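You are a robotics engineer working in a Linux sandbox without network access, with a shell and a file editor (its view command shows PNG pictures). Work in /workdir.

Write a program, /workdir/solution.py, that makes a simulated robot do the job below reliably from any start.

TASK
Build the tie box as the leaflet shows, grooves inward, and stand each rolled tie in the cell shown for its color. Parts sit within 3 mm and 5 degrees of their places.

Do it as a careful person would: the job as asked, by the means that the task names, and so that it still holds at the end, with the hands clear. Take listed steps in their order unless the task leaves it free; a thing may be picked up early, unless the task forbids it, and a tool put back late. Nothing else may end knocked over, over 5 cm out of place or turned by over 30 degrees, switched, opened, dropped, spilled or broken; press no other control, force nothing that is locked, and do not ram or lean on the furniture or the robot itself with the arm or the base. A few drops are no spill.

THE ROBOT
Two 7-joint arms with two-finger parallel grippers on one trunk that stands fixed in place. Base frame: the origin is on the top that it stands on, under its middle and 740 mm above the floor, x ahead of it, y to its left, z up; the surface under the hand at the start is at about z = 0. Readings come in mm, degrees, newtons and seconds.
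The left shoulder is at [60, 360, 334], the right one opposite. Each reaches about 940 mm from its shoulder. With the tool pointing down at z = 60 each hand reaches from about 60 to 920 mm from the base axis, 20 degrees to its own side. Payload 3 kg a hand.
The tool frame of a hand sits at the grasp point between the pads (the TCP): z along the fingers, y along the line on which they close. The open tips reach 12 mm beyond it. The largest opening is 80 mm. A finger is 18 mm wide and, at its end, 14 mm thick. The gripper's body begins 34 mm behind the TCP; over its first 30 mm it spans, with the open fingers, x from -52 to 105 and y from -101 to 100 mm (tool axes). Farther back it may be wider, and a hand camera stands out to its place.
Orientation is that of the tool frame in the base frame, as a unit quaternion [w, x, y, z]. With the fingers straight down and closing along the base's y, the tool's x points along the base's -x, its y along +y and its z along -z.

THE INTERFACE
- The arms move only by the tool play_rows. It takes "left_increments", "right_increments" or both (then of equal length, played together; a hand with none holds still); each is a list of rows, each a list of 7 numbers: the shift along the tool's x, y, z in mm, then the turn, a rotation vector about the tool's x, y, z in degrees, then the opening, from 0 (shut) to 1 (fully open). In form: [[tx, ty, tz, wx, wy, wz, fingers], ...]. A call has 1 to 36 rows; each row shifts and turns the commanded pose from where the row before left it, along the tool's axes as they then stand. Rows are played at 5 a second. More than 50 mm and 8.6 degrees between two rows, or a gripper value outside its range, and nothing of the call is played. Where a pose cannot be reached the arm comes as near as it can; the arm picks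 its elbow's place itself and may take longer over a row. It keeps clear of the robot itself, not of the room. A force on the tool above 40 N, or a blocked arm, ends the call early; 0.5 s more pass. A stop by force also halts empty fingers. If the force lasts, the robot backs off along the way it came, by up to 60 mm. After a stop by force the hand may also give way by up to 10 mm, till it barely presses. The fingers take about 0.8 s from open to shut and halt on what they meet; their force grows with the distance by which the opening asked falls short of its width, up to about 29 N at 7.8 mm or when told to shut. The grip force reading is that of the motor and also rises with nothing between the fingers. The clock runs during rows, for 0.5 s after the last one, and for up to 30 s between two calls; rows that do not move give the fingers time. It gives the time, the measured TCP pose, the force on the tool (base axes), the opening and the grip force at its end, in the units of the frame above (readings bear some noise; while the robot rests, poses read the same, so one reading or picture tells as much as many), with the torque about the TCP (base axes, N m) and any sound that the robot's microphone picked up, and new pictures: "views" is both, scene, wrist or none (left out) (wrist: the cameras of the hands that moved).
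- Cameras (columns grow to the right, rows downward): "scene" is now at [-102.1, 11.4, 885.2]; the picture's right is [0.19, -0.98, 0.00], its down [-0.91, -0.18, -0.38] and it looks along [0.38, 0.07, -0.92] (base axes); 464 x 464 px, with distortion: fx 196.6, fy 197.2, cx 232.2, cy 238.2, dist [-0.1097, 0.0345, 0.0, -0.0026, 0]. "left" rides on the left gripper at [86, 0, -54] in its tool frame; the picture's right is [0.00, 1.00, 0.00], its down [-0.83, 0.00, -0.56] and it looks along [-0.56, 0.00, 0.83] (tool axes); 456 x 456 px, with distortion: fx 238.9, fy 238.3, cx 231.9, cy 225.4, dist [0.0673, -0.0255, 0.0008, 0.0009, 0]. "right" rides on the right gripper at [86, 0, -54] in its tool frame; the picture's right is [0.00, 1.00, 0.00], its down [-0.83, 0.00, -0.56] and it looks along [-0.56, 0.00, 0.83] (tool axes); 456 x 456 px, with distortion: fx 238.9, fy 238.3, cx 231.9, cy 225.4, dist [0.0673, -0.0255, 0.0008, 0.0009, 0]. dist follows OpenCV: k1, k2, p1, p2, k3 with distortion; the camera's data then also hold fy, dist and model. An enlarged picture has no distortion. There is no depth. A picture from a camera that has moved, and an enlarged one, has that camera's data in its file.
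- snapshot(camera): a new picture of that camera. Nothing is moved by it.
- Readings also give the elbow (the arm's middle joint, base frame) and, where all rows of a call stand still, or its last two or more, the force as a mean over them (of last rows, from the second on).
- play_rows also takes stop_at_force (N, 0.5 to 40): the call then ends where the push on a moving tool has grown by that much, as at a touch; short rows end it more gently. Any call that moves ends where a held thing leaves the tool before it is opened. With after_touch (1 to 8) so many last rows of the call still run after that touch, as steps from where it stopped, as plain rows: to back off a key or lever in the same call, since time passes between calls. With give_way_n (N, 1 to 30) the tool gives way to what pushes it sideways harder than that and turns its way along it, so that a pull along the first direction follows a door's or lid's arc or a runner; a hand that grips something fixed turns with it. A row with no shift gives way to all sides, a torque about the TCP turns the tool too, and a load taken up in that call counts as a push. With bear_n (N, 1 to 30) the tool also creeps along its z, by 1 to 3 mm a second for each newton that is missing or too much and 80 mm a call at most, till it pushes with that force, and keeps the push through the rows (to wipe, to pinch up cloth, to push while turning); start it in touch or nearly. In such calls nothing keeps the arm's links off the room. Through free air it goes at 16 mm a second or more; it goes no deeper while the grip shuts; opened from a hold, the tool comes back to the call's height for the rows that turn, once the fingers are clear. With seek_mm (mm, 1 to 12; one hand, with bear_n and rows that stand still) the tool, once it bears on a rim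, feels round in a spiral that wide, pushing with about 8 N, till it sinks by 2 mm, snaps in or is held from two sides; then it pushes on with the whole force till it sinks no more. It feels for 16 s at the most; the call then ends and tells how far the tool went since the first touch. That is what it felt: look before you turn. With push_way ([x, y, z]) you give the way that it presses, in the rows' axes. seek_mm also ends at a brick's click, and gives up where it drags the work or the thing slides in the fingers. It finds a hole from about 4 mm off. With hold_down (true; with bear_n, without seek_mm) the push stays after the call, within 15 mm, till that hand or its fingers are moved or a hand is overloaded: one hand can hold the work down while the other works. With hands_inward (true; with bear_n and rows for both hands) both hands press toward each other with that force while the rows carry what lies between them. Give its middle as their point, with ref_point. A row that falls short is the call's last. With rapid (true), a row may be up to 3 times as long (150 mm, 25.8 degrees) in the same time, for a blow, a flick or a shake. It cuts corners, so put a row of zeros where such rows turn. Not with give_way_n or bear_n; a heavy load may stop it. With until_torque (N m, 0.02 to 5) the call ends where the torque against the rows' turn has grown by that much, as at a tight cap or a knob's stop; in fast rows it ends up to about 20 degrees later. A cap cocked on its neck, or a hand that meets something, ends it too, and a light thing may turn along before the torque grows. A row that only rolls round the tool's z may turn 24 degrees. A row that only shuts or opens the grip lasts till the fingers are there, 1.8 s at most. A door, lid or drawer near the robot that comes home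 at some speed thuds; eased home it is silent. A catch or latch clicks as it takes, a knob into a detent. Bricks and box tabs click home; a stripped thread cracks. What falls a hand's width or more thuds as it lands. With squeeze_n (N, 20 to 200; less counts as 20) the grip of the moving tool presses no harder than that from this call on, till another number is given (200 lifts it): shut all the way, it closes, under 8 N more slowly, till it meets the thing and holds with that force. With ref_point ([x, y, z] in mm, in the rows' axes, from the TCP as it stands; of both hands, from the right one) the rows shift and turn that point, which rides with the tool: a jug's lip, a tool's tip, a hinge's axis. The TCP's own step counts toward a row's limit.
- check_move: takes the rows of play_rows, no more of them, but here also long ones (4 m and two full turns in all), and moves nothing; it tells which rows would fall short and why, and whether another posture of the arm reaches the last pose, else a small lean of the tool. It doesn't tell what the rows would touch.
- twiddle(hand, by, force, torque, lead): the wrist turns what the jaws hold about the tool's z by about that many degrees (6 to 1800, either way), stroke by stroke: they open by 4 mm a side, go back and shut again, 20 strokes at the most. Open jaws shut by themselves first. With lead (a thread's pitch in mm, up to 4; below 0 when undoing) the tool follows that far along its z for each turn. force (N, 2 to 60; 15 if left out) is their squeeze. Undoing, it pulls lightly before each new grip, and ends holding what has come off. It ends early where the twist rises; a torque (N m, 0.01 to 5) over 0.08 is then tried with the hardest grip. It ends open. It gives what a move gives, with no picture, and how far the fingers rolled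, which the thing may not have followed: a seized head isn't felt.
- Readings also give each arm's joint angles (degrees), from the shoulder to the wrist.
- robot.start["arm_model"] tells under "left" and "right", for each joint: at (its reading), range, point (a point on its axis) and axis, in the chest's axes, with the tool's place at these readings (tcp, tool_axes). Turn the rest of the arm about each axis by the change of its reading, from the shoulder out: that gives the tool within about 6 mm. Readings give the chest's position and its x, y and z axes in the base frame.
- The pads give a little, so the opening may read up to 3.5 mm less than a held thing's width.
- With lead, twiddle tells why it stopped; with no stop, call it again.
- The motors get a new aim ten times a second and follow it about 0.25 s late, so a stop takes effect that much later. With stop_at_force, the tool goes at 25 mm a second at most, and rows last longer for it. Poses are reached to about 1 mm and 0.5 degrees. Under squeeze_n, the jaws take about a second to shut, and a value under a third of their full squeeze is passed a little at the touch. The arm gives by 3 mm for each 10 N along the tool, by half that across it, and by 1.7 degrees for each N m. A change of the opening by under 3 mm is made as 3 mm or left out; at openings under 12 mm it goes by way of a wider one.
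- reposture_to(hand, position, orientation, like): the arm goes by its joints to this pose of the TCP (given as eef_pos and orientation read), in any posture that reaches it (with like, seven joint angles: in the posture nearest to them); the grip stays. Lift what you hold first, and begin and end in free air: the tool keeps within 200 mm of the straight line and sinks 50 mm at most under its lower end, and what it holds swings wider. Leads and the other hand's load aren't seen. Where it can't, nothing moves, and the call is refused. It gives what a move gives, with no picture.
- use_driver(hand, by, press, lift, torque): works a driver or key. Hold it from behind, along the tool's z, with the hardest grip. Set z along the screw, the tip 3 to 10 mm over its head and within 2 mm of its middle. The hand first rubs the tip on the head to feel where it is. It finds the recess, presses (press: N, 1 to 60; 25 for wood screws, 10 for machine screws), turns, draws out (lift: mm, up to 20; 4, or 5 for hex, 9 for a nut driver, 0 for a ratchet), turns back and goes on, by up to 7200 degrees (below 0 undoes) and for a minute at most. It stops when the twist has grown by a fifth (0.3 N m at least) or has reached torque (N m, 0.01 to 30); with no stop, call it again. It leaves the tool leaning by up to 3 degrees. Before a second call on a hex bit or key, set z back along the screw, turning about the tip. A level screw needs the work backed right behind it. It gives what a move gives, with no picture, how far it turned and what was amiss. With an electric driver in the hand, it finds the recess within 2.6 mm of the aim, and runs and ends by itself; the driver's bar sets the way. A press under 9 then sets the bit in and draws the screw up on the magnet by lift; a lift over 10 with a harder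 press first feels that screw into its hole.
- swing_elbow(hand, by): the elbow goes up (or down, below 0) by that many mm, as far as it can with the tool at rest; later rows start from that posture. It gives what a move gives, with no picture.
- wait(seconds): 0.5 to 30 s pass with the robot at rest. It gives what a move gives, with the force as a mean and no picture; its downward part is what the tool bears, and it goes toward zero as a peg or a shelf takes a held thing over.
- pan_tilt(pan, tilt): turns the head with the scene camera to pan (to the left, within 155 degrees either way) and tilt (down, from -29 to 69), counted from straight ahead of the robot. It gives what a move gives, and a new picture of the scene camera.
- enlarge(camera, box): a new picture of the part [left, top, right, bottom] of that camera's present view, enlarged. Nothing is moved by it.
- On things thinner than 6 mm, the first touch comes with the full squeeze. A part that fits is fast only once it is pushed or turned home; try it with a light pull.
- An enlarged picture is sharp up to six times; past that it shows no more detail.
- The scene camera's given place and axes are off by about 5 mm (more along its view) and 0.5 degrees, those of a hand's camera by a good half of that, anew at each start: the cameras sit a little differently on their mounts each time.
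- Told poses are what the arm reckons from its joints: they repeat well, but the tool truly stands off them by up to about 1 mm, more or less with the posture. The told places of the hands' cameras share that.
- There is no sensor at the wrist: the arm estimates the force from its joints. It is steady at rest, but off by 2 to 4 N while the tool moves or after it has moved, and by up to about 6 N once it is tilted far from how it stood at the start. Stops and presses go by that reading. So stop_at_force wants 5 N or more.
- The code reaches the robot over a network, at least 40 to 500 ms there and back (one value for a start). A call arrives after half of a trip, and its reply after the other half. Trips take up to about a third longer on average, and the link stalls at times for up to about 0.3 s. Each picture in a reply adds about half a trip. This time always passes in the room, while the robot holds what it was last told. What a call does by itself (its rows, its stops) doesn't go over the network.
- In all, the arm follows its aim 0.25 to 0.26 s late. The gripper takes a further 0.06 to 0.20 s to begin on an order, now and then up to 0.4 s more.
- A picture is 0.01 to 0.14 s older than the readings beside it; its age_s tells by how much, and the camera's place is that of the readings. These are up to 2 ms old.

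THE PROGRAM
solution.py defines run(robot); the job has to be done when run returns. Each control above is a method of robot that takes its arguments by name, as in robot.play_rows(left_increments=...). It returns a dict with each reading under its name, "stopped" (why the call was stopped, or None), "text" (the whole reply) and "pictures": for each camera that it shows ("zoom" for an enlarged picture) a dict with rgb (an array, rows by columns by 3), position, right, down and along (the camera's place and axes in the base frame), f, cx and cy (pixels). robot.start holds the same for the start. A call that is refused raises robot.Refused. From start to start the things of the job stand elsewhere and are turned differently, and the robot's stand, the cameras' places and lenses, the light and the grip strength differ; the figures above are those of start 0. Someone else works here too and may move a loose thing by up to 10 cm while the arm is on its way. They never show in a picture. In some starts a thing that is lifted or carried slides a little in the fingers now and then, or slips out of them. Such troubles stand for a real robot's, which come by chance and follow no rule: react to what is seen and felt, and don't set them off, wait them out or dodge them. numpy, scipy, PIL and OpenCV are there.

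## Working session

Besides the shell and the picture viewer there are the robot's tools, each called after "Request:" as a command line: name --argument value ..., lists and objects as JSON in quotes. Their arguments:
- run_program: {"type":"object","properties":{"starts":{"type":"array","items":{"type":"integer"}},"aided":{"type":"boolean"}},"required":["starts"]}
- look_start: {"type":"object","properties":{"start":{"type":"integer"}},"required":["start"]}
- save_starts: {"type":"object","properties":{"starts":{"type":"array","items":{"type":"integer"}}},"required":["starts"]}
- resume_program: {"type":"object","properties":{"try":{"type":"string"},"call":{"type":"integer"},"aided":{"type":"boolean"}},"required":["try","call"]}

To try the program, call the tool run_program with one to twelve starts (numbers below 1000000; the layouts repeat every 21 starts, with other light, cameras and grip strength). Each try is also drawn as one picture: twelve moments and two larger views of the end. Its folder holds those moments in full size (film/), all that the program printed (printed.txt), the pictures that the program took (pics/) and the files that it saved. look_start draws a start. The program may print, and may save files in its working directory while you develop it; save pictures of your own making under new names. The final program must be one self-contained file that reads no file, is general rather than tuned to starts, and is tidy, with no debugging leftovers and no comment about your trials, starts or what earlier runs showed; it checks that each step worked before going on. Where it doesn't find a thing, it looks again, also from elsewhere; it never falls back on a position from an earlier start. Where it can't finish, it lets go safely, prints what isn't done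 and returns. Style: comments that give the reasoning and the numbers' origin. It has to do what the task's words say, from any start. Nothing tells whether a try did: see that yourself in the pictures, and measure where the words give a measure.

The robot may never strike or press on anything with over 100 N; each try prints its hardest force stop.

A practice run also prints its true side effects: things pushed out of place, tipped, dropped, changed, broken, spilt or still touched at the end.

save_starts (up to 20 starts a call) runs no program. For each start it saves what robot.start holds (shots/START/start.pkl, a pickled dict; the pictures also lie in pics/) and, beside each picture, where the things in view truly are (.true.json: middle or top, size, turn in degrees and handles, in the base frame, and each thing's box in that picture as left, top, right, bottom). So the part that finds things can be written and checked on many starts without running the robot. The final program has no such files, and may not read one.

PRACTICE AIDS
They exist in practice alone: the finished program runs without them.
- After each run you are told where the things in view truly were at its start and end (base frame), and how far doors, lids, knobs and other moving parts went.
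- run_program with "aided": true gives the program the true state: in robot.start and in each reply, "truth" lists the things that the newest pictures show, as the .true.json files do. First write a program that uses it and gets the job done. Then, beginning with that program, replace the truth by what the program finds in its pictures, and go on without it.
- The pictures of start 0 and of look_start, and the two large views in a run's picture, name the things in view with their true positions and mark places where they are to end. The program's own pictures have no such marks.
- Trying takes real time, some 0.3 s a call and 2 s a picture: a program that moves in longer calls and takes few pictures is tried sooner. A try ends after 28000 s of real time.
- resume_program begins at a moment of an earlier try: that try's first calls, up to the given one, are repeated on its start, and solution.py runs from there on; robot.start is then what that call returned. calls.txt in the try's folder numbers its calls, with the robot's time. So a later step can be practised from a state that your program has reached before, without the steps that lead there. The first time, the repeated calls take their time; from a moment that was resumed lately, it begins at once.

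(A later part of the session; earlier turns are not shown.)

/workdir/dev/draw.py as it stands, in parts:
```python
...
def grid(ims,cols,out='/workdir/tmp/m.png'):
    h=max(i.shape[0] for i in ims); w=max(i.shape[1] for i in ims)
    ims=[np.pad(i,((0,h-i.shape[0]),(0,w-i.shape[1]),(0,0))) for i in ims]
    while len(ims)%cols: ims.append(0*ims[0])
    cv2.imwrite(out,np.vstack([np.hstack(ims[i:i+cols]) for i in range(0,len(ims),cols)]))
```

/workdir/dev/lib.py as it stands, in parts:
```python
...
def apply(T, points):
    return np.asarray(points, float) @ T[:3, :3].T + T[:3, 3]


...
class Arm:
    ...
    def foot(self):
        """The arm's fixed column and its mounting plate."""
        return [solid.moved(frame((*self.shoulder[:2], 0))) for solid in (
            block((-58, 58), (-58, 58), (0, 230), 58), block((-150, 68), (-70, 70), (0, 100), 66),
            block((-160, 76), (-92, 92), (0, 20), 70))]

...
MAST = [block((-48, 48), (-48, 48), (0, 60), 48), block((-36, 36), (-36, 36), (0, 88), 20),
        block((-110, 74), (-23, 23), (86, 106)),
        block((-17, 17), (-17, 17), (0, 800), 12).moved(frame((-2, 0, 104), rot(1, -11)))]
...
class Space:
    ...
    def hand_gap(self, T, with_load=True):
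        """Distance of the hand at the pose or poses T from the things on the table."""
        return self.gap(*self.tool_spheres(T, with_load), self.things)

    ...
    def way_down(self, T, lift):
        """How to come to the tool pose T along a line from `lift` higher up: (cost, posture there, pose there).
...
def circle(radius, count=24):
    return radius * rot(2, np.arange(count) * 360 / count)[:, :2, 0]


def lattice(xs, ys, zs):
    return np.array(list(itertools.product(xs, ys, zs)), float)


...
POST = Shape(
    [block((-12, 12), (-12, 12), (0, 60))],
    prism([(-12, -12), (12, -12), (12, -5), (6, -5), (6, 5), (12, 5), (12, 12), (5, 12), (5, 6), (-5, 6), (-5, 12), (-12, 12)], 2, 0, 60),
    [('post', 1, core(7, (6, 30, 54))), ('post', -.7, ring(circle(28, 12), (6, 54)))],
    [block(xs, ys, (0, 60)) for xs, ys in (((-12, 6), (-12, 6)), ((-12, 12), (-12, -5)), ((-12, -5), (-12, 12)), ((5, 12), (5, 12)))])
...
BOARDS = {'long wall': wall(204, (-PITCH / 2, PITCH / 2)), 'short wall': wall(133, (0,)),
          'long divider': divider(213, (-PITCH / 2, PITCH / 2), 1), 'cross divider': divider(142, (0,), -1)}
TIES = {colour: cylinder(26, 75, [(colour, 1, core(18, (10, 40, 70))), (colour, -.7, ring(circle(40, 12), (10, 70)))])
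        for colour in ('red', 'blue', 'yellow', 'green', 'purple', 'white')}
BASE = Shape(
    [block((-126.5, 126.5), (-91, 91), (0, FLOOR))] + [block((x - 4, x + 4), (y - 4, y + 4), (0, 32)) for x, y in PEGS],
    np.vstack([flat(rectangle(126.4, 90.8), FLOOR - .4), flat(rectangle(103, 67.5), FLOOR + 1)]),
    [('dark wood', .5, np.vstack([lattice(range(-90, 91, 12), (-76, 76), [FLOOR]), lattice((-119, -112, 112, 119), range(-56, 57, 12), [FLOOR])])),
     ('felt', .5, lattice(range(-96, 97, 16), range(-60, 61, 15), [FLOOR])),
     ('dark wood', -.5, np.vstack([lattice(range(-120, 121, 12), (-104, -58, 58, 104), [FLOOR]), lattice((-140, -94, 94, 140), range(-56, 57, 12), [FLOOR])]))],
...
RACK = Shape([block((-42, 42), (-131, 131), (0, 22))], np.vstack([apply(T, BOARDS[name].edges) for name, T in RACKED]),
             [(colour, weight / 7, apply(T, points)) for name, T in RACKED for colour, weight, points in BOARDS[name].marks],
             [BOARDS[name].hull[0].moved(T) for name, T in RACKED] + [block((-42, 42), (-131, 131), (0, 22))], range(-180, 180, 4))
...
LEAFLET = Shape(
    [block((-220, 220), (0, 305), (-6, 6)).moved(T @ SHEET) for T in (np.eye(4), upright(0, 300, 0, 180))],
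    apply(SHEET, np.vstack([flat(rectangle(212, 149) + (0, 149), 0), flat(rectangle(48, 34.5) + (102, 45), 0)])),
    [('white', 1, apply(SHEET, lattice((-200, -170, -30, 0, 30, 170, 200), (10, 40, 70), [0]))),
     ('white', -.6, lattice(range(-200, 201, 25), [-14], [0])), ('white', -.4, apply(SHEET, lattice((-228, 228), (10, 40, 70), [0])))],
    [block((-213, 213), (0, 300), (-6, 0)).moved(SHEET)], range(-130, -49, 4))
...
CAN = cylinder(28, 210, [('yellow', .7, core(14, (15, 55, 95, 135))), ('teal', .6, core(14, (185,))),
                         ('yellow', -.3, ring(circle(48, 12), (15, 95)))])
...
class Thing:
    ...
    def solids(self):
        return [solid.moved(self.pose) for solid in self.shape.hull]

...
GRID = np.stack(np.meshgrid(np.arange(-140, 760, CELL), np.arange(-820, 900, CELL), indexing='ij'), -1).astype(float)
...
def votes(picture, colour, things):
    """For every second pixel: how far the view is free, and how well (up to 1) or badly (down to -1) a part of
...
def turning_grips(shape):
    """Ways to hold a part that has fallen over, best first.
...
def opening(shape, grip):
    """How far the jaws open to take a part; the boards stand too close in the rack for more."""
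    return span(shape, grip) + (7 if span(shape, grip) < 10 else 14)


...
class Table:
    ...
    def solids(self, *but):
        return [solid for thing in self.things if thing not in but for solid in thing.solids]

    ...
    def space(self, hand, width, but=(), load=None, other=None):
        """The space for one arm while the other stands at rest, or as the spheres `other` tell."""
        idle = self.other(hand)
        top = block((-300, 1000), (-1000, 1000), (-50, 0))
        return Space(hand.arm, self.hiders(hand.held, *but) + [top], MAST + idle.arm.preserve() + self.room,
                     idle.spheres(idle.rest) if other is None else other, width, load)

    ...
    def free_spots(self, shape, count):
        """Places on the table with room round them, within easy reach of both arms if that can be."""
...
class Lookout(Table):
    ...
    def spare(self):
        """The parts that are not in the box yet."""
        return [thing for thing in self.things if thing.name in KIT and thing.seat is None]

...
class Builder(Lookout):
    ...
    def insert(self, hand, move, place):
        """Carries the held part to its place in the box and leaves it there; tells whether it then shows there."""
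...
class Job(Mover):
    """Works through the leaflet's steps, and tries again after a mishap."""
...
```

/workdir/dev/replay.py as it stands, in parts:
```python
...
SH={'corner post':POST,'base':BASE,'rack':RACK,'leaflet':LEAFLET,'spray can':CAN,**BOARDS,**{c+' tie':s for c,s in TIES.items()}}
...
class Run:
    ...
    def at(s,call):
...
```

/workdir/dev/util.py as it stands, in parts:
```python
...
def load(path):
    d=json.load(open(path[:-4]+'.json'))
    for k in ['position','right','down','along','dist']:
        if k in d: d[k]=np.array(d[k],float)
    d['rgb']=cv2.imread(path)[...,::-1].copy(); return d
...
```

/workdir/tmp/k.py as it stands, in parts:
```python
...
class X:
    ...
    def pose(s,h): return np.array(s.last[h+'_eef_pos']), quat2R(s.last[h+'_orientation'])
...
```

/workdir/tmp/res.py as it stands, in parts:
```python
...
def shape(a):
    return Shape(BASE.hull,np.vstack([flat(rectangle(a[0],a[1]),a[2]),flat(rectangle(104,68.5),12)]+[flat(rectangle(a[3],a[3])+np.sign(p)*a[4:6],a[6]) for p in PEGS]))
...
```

```bash
cd /workdir && cat dev/util.py dev/draw.py dev/truth.py tmp/v.py; for s in 22 27 32 35; do echo "== $s"; grep -nE 'left the tool|DROPPED|slipped|SLID' runs/020_start$s/log.txt | cut -c1-220 | head -8; done
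```

```text
import numpy as np, cv2, json
np.set_printoptions(precision=2, suppress=True, linewidth=160)
def load(path):
    d=json.load(open(path[:-4]+'.json'))
    for k in ['position','right','down','along','dist']:
        if k in d: d[k]=np.array(d[k],float)
    d['rgb']=cv2.imread(path)[...,::-1].copy(); return d
def project(pic, P):
    d = np.atleast_2d(P) - pic['position']
    x = d @ pic['right'] / (d @ pic['along']); y = d @ pic['down'] / (d @ pic['along'])
    k = pic.get('dist', np.zeros(5)); r2 = x*x+y*y
    g = 1 + k[0]*r2 + k[1]*r2*r2
    return np.c_[pic['cx']+pic['f']*(x*g+2*k[2]*x*y+k[3]*(r2+2*x*x)), pic['cy']+pic.get('fy',pic['f'])*(y*g+k[2]*(r2+2*y*y)+2*k[3]*x*y)]
def ray(pic,uv):
    uv=np.atleast_2d(uv).astype(float)
    K=np.array([[pic['f'],0,pic['cx']],[0,pic.get('fy',pic['f']),pic['cy']],[0,0,1]])
    n=cv2.undistortPoints(uv[:,None],K,pic.get('dist',np.zeros(5)))[:,0]
    return n[:,:1]*pic['right']+n[:,1:]*pic['down']+pic['along']
def onz(pic,uv,z):
    r=ray(pic,uv); return pic['position']+r*((z-pic['position'][2])/r[:,2:])
def rect(pic,c,yaw,hx,hy,res):
    a=np.radians(yaw); ex=np.array([np.cos(a),np.sin(a),0]); ey=np.array([-np.sin(a),np.cos(a),0])
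    X,Y=np.meshgrid(np.arange(-hx,hx,res),np.arange(hy,-hy,-res))
    P=np.array(c,float)+X[...,None]*ex+Y[...,None]*ey
    uv=project(pic,P.reshape(-1,3)).reshape(*X.shape,2).astype(np.float32)
    return cv2.remap(pic['rgb'],uv[...,0],uv[...,1],cv2.INTER_CUBIC)
def peaks(prof,res,x0,thr=0.15):
    from scipy.ndimage import gaussian_filter1d
    g=np.linalg.norm(gaussian_filter1d(prof.astype(float),1.5,axis=0,order=1),axis=1)
    out=[]
    for i in range(1,len(g)-1):
        if g[i]>g[i-1] and g[i]>=g[i+1] and g[i]>thr*g.max():
            out.append((round(float(x0+res*(i+0.5*(g[i-1]-g[i+1])/(g[i-1]-2*g[i]+g[i+1]))),2),round(float(g[i]),1)))
    return out
def plane(pic,o,ex,ey,xr,yr,res,grid=20):
    X,Y=np.meshgrid(np.arange(*xr,res),np.arange(yr[1],yr[0],-res))
    P=np.array(o,float)+X[...,None]*np.array(ex,float)+Y[...,None]*np.array(ey,float)
    uv=project(pic,P.reshape(-1,3)).reshape(*X.shape,2).astype(np.float32)
    im=cv2.remap(pic['rgb'],uv[...,0],uv[...,1],cv2.INTER_CUBIC)[...,::-1].copy()
    if grid:
        ov=im.copy()
        for g in range(-2000,2000,grid):
            u=int(round((g-xr[0])/res)); v=int(round((yr[1]-g)/res))
            cv2.line(ov,(u,0),(u,9999),(0,255,255),1); cv2.line(ov,(0,v),(9999,v),(0,255,255),1)
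        im=cv2.addWeighted(im,.75,ov,.25,0)
        for g in range(-2000,2000,grid*2):
            u=int(round((g-xr[0])/res)); v=int(round((yr[1]-g)/res))
            cv2.putText(im,str(g),(u,im.shape[0]-4),0,.4,(0,0,255),1); cv2.putText(im,str(g),(0,v),0,.4,(0,0,255),1)
    return im
def tri(*obs):
    A=np.zeros((3,3));b=np.zeros(3)
    for pic,uv in obs:
        r=ray(pic,uv)[0]; r/=np.linalg.norm(r); M=np.eye(3)-np.outer(r,r); A+=M; b+=M@pic['position']
    return np.linalg.solve(A,b)
from lib import *
def draw(p,things,scale=2,solids=None,labels=None):
    im=cv2.resize(np.clip(p.rgb[...,::-1]*1.3,0,255).astype(np.uint8),None,fx=scale,fy=scale,interpolation=cv2.INTER_CUBIC)
    for i,t in enumerate(things):
        others=[s for o in things if o is not t for s in o.solids] if solids is None else solids
        pts,_=visible_edges(p,t.shape,t.pose,others,3)
        for u,v in (p.pixels(apply(t.pose,pts))+.5)*scale-.5: cv2.circle(im,(int(round(u)),int(round(v))),0 if scale<2 else 1,(255,255,0),-1)
        if len(pts) and labels:
            u,v=p.pixels(t.pose[:3,3])*scale; cv2.putText(im,labels[i],(int(u),int(v)+10),0,.45,(0,255,255),1)
    return im
def grid(ims,cols,out='/workdir/tmp/m.png'):
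    h=max(i.shape[0] for i in ims); w=max(i.shape[1] for i in ims)
    ims=[np.pad(i,((0,h-i.shape[0]),(0,w-i.shape[1]),(0,0))) for i in ims]
    while len(ims)%cols: ims.append(0*ims[0])
    cv2.imwrite(out,np.vstack([np.hstack(ims[i:i+cols]) for i in range(0,len(ims),cols)]))
import json,glob,pickle,numpy as np
def truth(s):
    out=[]
    for f in glob.glob(f'/workdir/shots/{s}/pics/*.true.json'):
        for t in json.load(open(f))['things']:
            if not any(t['name']==o['name'] and np.allclose(t['centre'],o['centre']) for o in out): out.append(t)
    return out
def start(s): return pickle.load(open(f'/workdir/shots/{s}/start.pkl','rb'))
def tiles(s): return sorted(glob.glob(glob.glob(f'/workdir/runs/00[89]_start{s}')[0]+'/pics/*zoom.png'))
import sys; sys.path.insert(0,'dev')
from replay import *
r=Run(sys.argv[1]); cols=int(sys.argv[2]); sc=float(sys.argv[3])
grid([show(*r.at(int(c)),scale=sc) for c in sys.argv[4:]],cols)
== 22
355:  load 0.82 652 [ 2.8  -0.14 -5.03  0.02 -3.34 -0.05] SLID
691:#416 t540 rows l 4 [281.2 438.6 113.9] F [-0.7 -1.2 -2.6] w 0.0 left joints allow a turn about the tool's z of: [130.0, -80.0] stopped in row 4 (left hand): the held thing left the tool; the commanded pose is now the
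698:<run_path>.Trouble: the left arm was stopped: stopped in row 4 (left hand): the held thing left the tool; the commanded pose is now the measured one
700:DROPPED short wall [281.2 438.6 113.9]
== 27
220:#171 t287 rep r [242. 293. 124.] [ 50.  41.  28.  96. -24.  49. -95.]  stopped (right hand): the held thing left the tool; the commanded pose is now the measured one
227:<run_path>.Trouble: the right arm was stopped: stopped (right hand): the held thing left the tool; the commanded pose is now the measured one
229:#173 t289 rows l 2 [-87.  765.5 425.3] F [-1.3 -0.9 -1.6] w 31.2 left joints allow a turn about the tool's z of: [120.0, -120.0] stopped in row 1 (right hand): the held thing left the tool; the commanded pose is now 
236:<run_path>.Trouble: the left arm was stopped: stopped in row 1 (right hand): the held thing left the tool; the commanded pose is now the measured one
239:DROPPED corner post [240.7 293.5 122.9]
== 32
199:#189 t271 rep r [169. 213. 181.] [ 58.  15.  21. 132.  -9.  28. -94.] OFF 5.4 stopped (right hand): the held thing left the tool; the commanded pose is now the measured one
206:<run_path>.Trouble: the right arm was stopped: stopped (right hand): the held thing left the tool; the commanded pose is now the measured one
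209:DROPPED corner post [158.6 184.9 158.9]
== 35
604:#381 t489 rows l 3 [255.  554.5 108.2] F [ 1.2  1.  -1.5] w 0.0 left joints allow a turn about the tool's z of: [190.0, -130.0] stopped in row 3 (left hand): the held thing left the tool; the commanded pose is now th
611:<run_path>.Trouble: the left arm was stopped: stopped in row 3 (left hand): the held thing left the tool; the commanded pose is now the measured one
613:DROPPED long divider [255.2 554.5 108.1]
```

```bash
cd /workdir && grep -nE 'pic|FALLEN' runs/021_start0/log.txt | sed -n '18,50p' | cut -c1-120 | tr '\n' ';'
```

```text
45:#53 pic scene [220, 178, 297, 255];47:#54 pic scene [281, 220, 358, 297];49:#55 pic scene [228, 214, 305, 291];51:#56 pic scene [239, 185, 316, 262];53:#57 pic scene [241, 168, 318, 245];55:#58 pic scene [202, 169, 279, 246];57:#59 pic scene [163, 237, 240, 314];59:#60 pic scene [265, 171, 342, 248];61:#61 pic scene [217, 166, 294, 243];63:#62 pic scene [268, 163, 345, 240];67:#66 pic left [0, 0, 456, 456];69:#67 pic left [60, 115, 400, 455];88:#83 pic left [0, 0, 456, 456];90:#86 pic left [0, 0, 456, 456];91:FALLEN? long wall [559.85 507.29] 0.16 [563.21 519.25] tilt 2;93:#89 pic left [88, 0, 395, 307];95:#92 pic left [63, 0, 344, 281];97:#95 pic left [108, 33, 386, 311];99:FALLEN long wall 0.09 (array([560.6 , 521.73,  18.67]), array([ 0.08, -0.06,  0.99]), np.float64(98.99351483290742));111:#108 pic left [0, 0, 456, 456];113:#109 pic left [96, 199, 352, 455];131:#124 pic left [0, 0, 456, 456];133:#127 pic left [0, 0, 456, 456];134:FALLEN? blue tie [ 458.26 -377.66] 0.39 [ 443.99 -382.2 ] tilt 1;136:#130 pic left [106, 32, 345, 271];143:#139 pic right [115, 47, 336, 268];145:#142 pic right [138, 65, 339, 266];146:FALLEN blue tie 0.36 (array([ 449.29, -377.43,   28.19]), array([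 0.09, -0.  ,  1.  ]), np.float64(-74.5360173954406;151:#149 pic scene [248, 174, 411, 337];152:#150 pic scene [146, 161, 303, 318];153:#151 pic scene [60, 147, 218, 305];154:#152 pic scene [289, 177, 366, 254];161:#160 pic right [0, 0, 456, 456];
```

```bash
cd /workdir && cat > tmp/vv.py <<'E'
import sys; sys.path.insert(0,'dev')
from replay import *
r=Run(sys.argv[1]); name=sys.argv[2]; ims=[];vs=[]
for c in sys.argv[3:]:
    j,h,p=r.at(int(c)); ts=[t for t in j.things]
    ims.append(cv2.resize(np.clip(p.rgb[...,::-1]*1.2,0,255).astype(np.uint8),(300,300)))
    v=votes(p,SH[name].marks[0][0],ts)[...,1]; vs.append(cv2.resize(cv2.cvtColor(((v+1)*127).astype(np.uint8),cv2.COLOR_GRAY2BGR),(300,300)))
grid(ims+vs,len(ims))
E
OMP_NUM_THREADS=1 python tmp/vv.py 021_start0 'blue tie' 124 127 130 139 142; cp tmp/m.png tmp/m1.png;  OMP_NUM_THREADS=1 python tmp/vv.py 021_start0 'long wall' 83 86 89 92 95; python -c "
import cv2,numpy as np
cv2.imwrite('tmp/m.png',np.vstack([cv2.imread('tmp/m1.png'),cv2.imread('tmp/m.png')]))"
```

```text
(no output)
```

View /workdir/tmp/m.png

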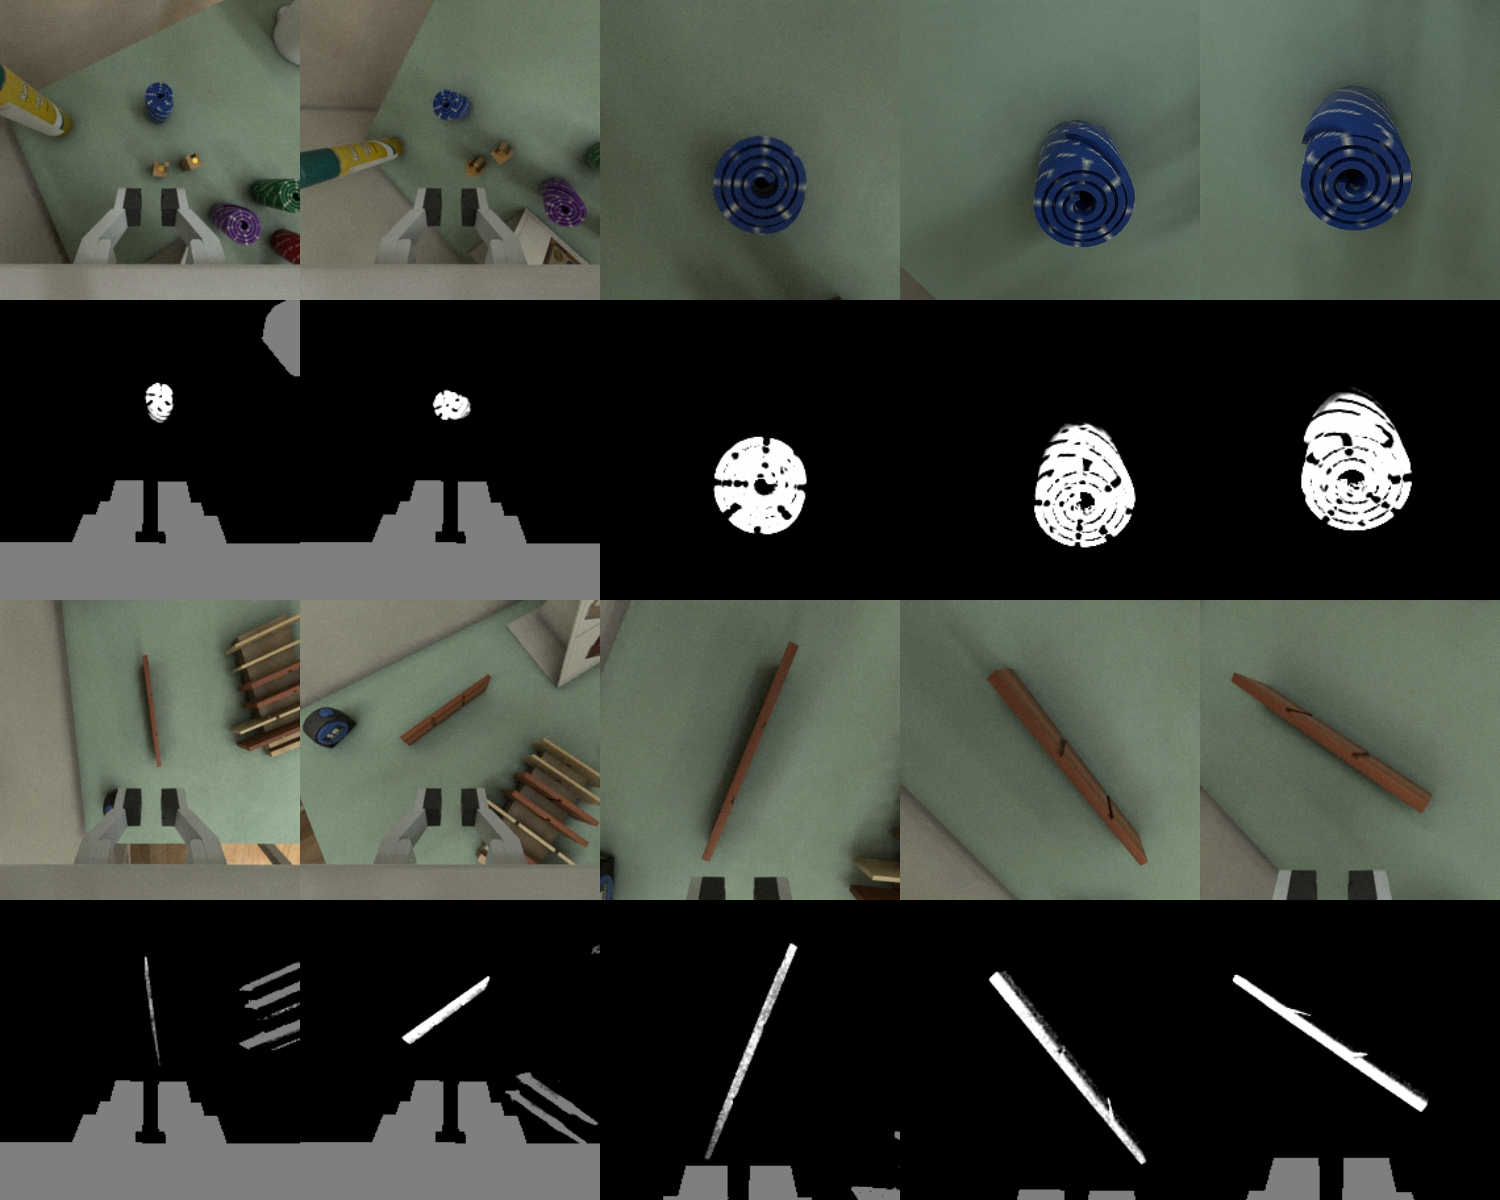

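```bash
cd /workdir && for r in runs/01[2-9]_* runs/020_*; do l=$r/log.txt; [ -f $l ] || continue; n=$(grep -c '^=====' $l); s=$(grep -nE 'left the tool' $l | head -1 | cut -c1-70); sl=$(grep -c SLID $l); echo "$(basename $r) parts=$n slid=$sl $s"; done | column -c 200
```

```text
bash: column: command not found
```

```bash
cd /workdir && for r in runs/01[2-9]_* runs/020_*; do l=$r/log.txt; [ -f $l ] || continue; n=$(grep -c '^=====' $l); k=$(grep -nE 'left the tool' $l | head -1 | cut -d: -f1); sl=$(grep -c SLID $l); if [ -n "$k" ]; then echo; echo "$(basename $r) parts=$n slid=$sl DROP at part $(head -$k $l | grep -c '^=====') $(head -$k $l | grep '^=====' | tail -1 | cut -c1-30) $(sed -n ${k}p $l | cut -c1-50)"; else echo -n "$(basename $r):$n/$sl "; fi; done
```

```text
012_start17:0/0 012_start2:7/0 012_start9:6/0 013_start2:0/0 014_start17:3/0 014_start2:4/0 014_start9:9/0 015_start2:0/0 016_start9:0/0 017_start17:3/0 017_start2:4/0 017_start4:3/0 017_start9:17/6 019_start16:8/0 019_start17:18/1 019_start2:32/0 019_start4:12/0 019_start7:12/0 019_start9:30/1 020_start21:20/3 
020_start22 parts=11 slid=1 DROP at part 11 ===== short wall left 134 lean #416 t540 rows l 4 [281.2 438.6 113.9] F [-0.7 -1.
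020_start24:17/0 020_start26:17/0 
020_start27 parts=5 slid=0 DROP at part 5 ===== corner post right 21 lea #171 t287 rep r [242. 293. 124.] [ 50.  41.  28.  
020_start29:5/0 020_start31:20/1 
020_start32 parts=3 slid=0 DROP at part 3 ===== corner post right 8 lean #189 t271 rep r [169. 213. 181.] [ 58.  15.  21. 1
020_start33:22/0 020_start34:23/1 
020_start35 parts=10 slid=0 DROP at part 10 ===== long divider left 48 lea #381 t489 rows l 3 [255.  554.5 108.2] F [ 1.2  1.
020_start36:21/1 
```

```bash
cd /workdir && ls runs/020_start22 runs/020_start22/film | head -30; for s in 22 35 27 32; do grep -nE 'pic|DROPPED' runs/020_start$s/log.txt | grep -A6 DROPPED | cut -c1-50 | tr '\n' ';'; echo; done
```

```text
runs/020_start22:
calls.txt
film
film.png
log.txt
pics
printed.txt
solution.py
states.pkl

runs/020_start22/film:
00_0s.png
01_28s.png
02_58s.png
03_82s.png
04_106s.png
05_136s.png
06_180s.png
07_225s.png
08_282s.png
09_352s.png
10_472s.png
11_558s.png
700:DROPPED short wall [281.2 438.6 113.9];707:#427 pic right [48, 0, 423, 375];
613:DROPPED long divider [255.2 554.5 108.1];619:#391 pic left [51, 0, 393, 342];
239:DROPPED corner post [240.7 293.5 122.9];244:#183 pic right [45, 0, 423, 378];253:#190 pic scene [247, 199, 438, 390];254:#191 pic scene [143, 180, 318, 355];255:#192 pic scene [58, 159, 229, 330];256:#193 pic scene [219, 191, 296, 268];258:#194 pic scene [236, 201, 313, 278];
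209:DROPPED corner post [158.6 184.9 158.9];213:#198 pic right [66, 0, 419, 353];220:#205 pic scene [255, 172, 446, 363];221:#206 pic scene [137, 157, 319, 339];222:#207 pic scene [41, 141, 221, 321];223:#208 pic scene [152, 233, 229, 310];225:#209 pic scene [146, 229, 223, 306];
```

```bash
cd /workdir && python - <<'E'
import cv2,numpy as np,glob
ims=[]
for s in 22,35,27,32:
    f=sorted(glob.glob(f'runs/020_start{s}/film/*'))[-1]; im=cv2.imread(f); print(im.shape); ims.append(cv2.resize(im,None,fx=640/im.shape[1],fy=640/im.shape[1],interpolation=cv2.INTER_AREA))
cv2.imwrite('tmp/m.png',np.vstack([np.hstack(ims[:2]),np.hstack(ims[2:])]))
E
```

```text
(400, 640, 3)
(400, 640, 3)
(400, 640, 3)
(400, 640, 3)
```

View /workdir/tmp/m.png

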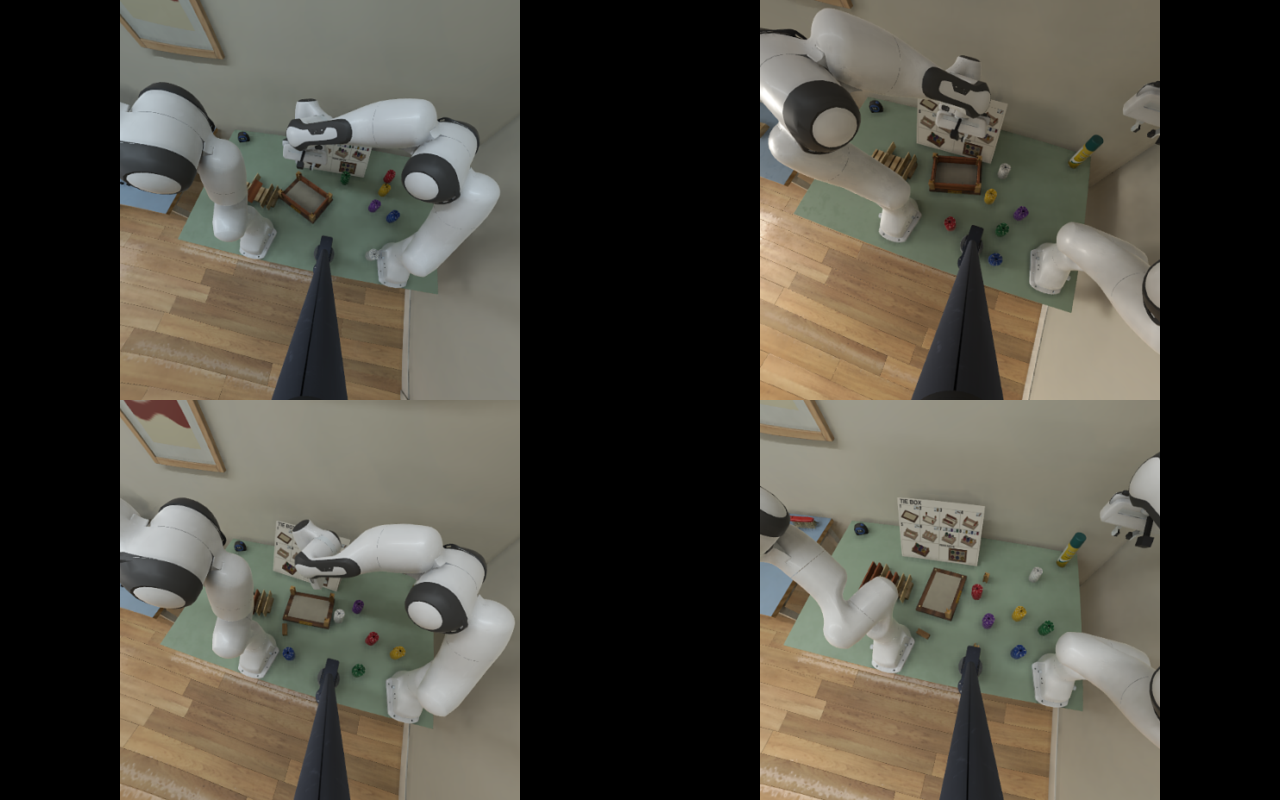

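```bash
cd /workdir && cat >> dev/replay.py <<'E'
import io,zlib
def snapshot(run,call=None):
    """the job as it was at a SNAP line (the last one by default)"""
    f=open(f'/workdir/runs/{run}/snaps.pkl','rb')
    while True:
        try: n,what,blob=pickle.load(f)
        except EOFError: break
        if n==call: break
    S={'post':POST,'base':BASE,'rack':RACK,'leaflet':LEAFLET,'can':CAN,**BOARDS,**TIES}
    class U(pickle.Unpickler):
        def persistent_load(s,p): return None if p[0]=='robot' else S[p[1]] if p[0]=='shape' else globals()[p[1]] if p[0]=='class' else np.zeros(p[1],np.float32)
    j=Job.__new__(Job); j.__dict__.update(U(io.BytesIO(zlib.decompress(blob))).load()[0]); return j
def topview(j,extra=(),s=.55):
    im=np.full((int(900*s),int(1500*s),3),255,np.uint8); px=lambda p:np.c_[(800-p[:,1])*s,(760-p[:,0])*s].astype(np.int32)
    for solid,c in [(x,(0,0,0)) for x in j.solids()+j.room]+[(x,(200,0,0)) for x in MAST[:3]+j.hands[0].arm.foot()+j.hands[1].arm.foot()]+[(x,(0,0,255)) for x in extra]:
        if solid.radius: P=np.array([(*(np.sign(c_)*(solid.half[:2]-solid.radius)+c_*solid.radius),z*solid.half[2]) for c_ in circle(1,16) for z in(-1,1)])
        else: P=lattice(*[(-h,h) for h in solid.half])
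        cv2.polylines(im,[cv2.convexHull(px(apply(solid.pose,P)))],True,c,1)
    return im
E
cat > tmp/t1.py <<'E'
import sys,time; sys.path.insert(0,'dev')
from replay import *
ims=[]
for run in '021_start0','021_start10','021_start5','021_start3':
    j=snapshot(run); fs=[t for t in j.spare() if t.fallen]; ims.append(topview(j,[s for t in fs for s in t.solids]))
    print(run,j.free_spots(BOARDS['long wall'],6), GRID[j.on_table].min(0),GRID[j.on_table].max(0))
    for t in fs:
        for cost,g in turning_grips(t.shape)[:16]:
            sp=j.space(j.hands[0],opening(t.shape,g),[t]); 
            if (t.pose@g)[2,2]<0: print(t.name,cost,g[:3,3],'%.1f'%sp.hand_gap(t.pose@g),[ '%.0f'%j.space(h,opening(t.shape,g),[t]).way_down(t.pose@g,64)[0] for h in j.hands])
grid(ims,2)
E
OMP_NUM_THREADS=1 python tmp/t1.py
```

```text
021_start0 [array([ 300., -520.]), array([ 480., -560.]), array([ 380., -540.]), array([ 580., -300.]), array([ 320., -280.])] [ -72. -532.] [752. 864.]
long divider 7.0 [ 35.  -11.2  23. ] -16.7 ['inf', 'inf']
long divider 7.0 [ 35.  -11.2  23. ] -16.7 ['inf', 'inf']
long divider 7.0 [-35.  -11.2  23. ] -27.3 ['inf', 'inf']
long divider 7.0 [-35.  -11.2  23. ] -27.3 ['inf', 'inf']
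long divider 10.0 [ 50.  -11.2  23. ] -27.3 ['inf', 'inf']
long divider 10.0 [ 50.  -11.2  23. ] -27.3 ['inf', 'inf']
long divider 10.0 [-50.  -11.2  23. ] -26.4 ['inf', 'inf']
long divider 10.0 [-50.  -11.2  23. ] -26.4 ['inf', 'inf']
021_start10 [array([ 520., -220.]), array([ 460., -480.]), array([ 580., -180.]), array([ 380., -500.]), array([ 300., -500.]), array([ 500., -300.])] [ -68. -472.] [732. 892.]
long wall 7.0 [35.   9.2 25. ] -13.1 ['inf', 'inf']
long wall 7.0 [35.   9.2 25. ] -13.1 ['inf', 'inf']
long wall 7.0 [-35.    9.2  25. ] -11.8 ['inf', 'inf']
long wall 7.0 [-35.    9.2  25. ] -11.8 ['inf', 'inf']
long wall 10.0 [50.   9.2 25. ] -13.3 ['inf', 'inf']
long wall 10.0 [50.   9.2 25. ] -13.3 ['inf', 'inf']
long wall 10.0 [-50.    9.2  25. ] -11.5 ['inf', 'inf']
long wall 10.0 [-50.    9.2  25. ] -11.5 ['inf', 'inf']
021_start5 [array([ 500., -520.]), array([500., 520.]), array([560., 480.]), array([ 440., -560.]), array([440., 560.]), array([ 400., -500.])] [ -68. -788.] [736. 588.]
021_start3 [array([ 320., -480.]), array([ 380., -520.]), array([ 560., -520.])] [ -68. -476.] [724. 892.]
```

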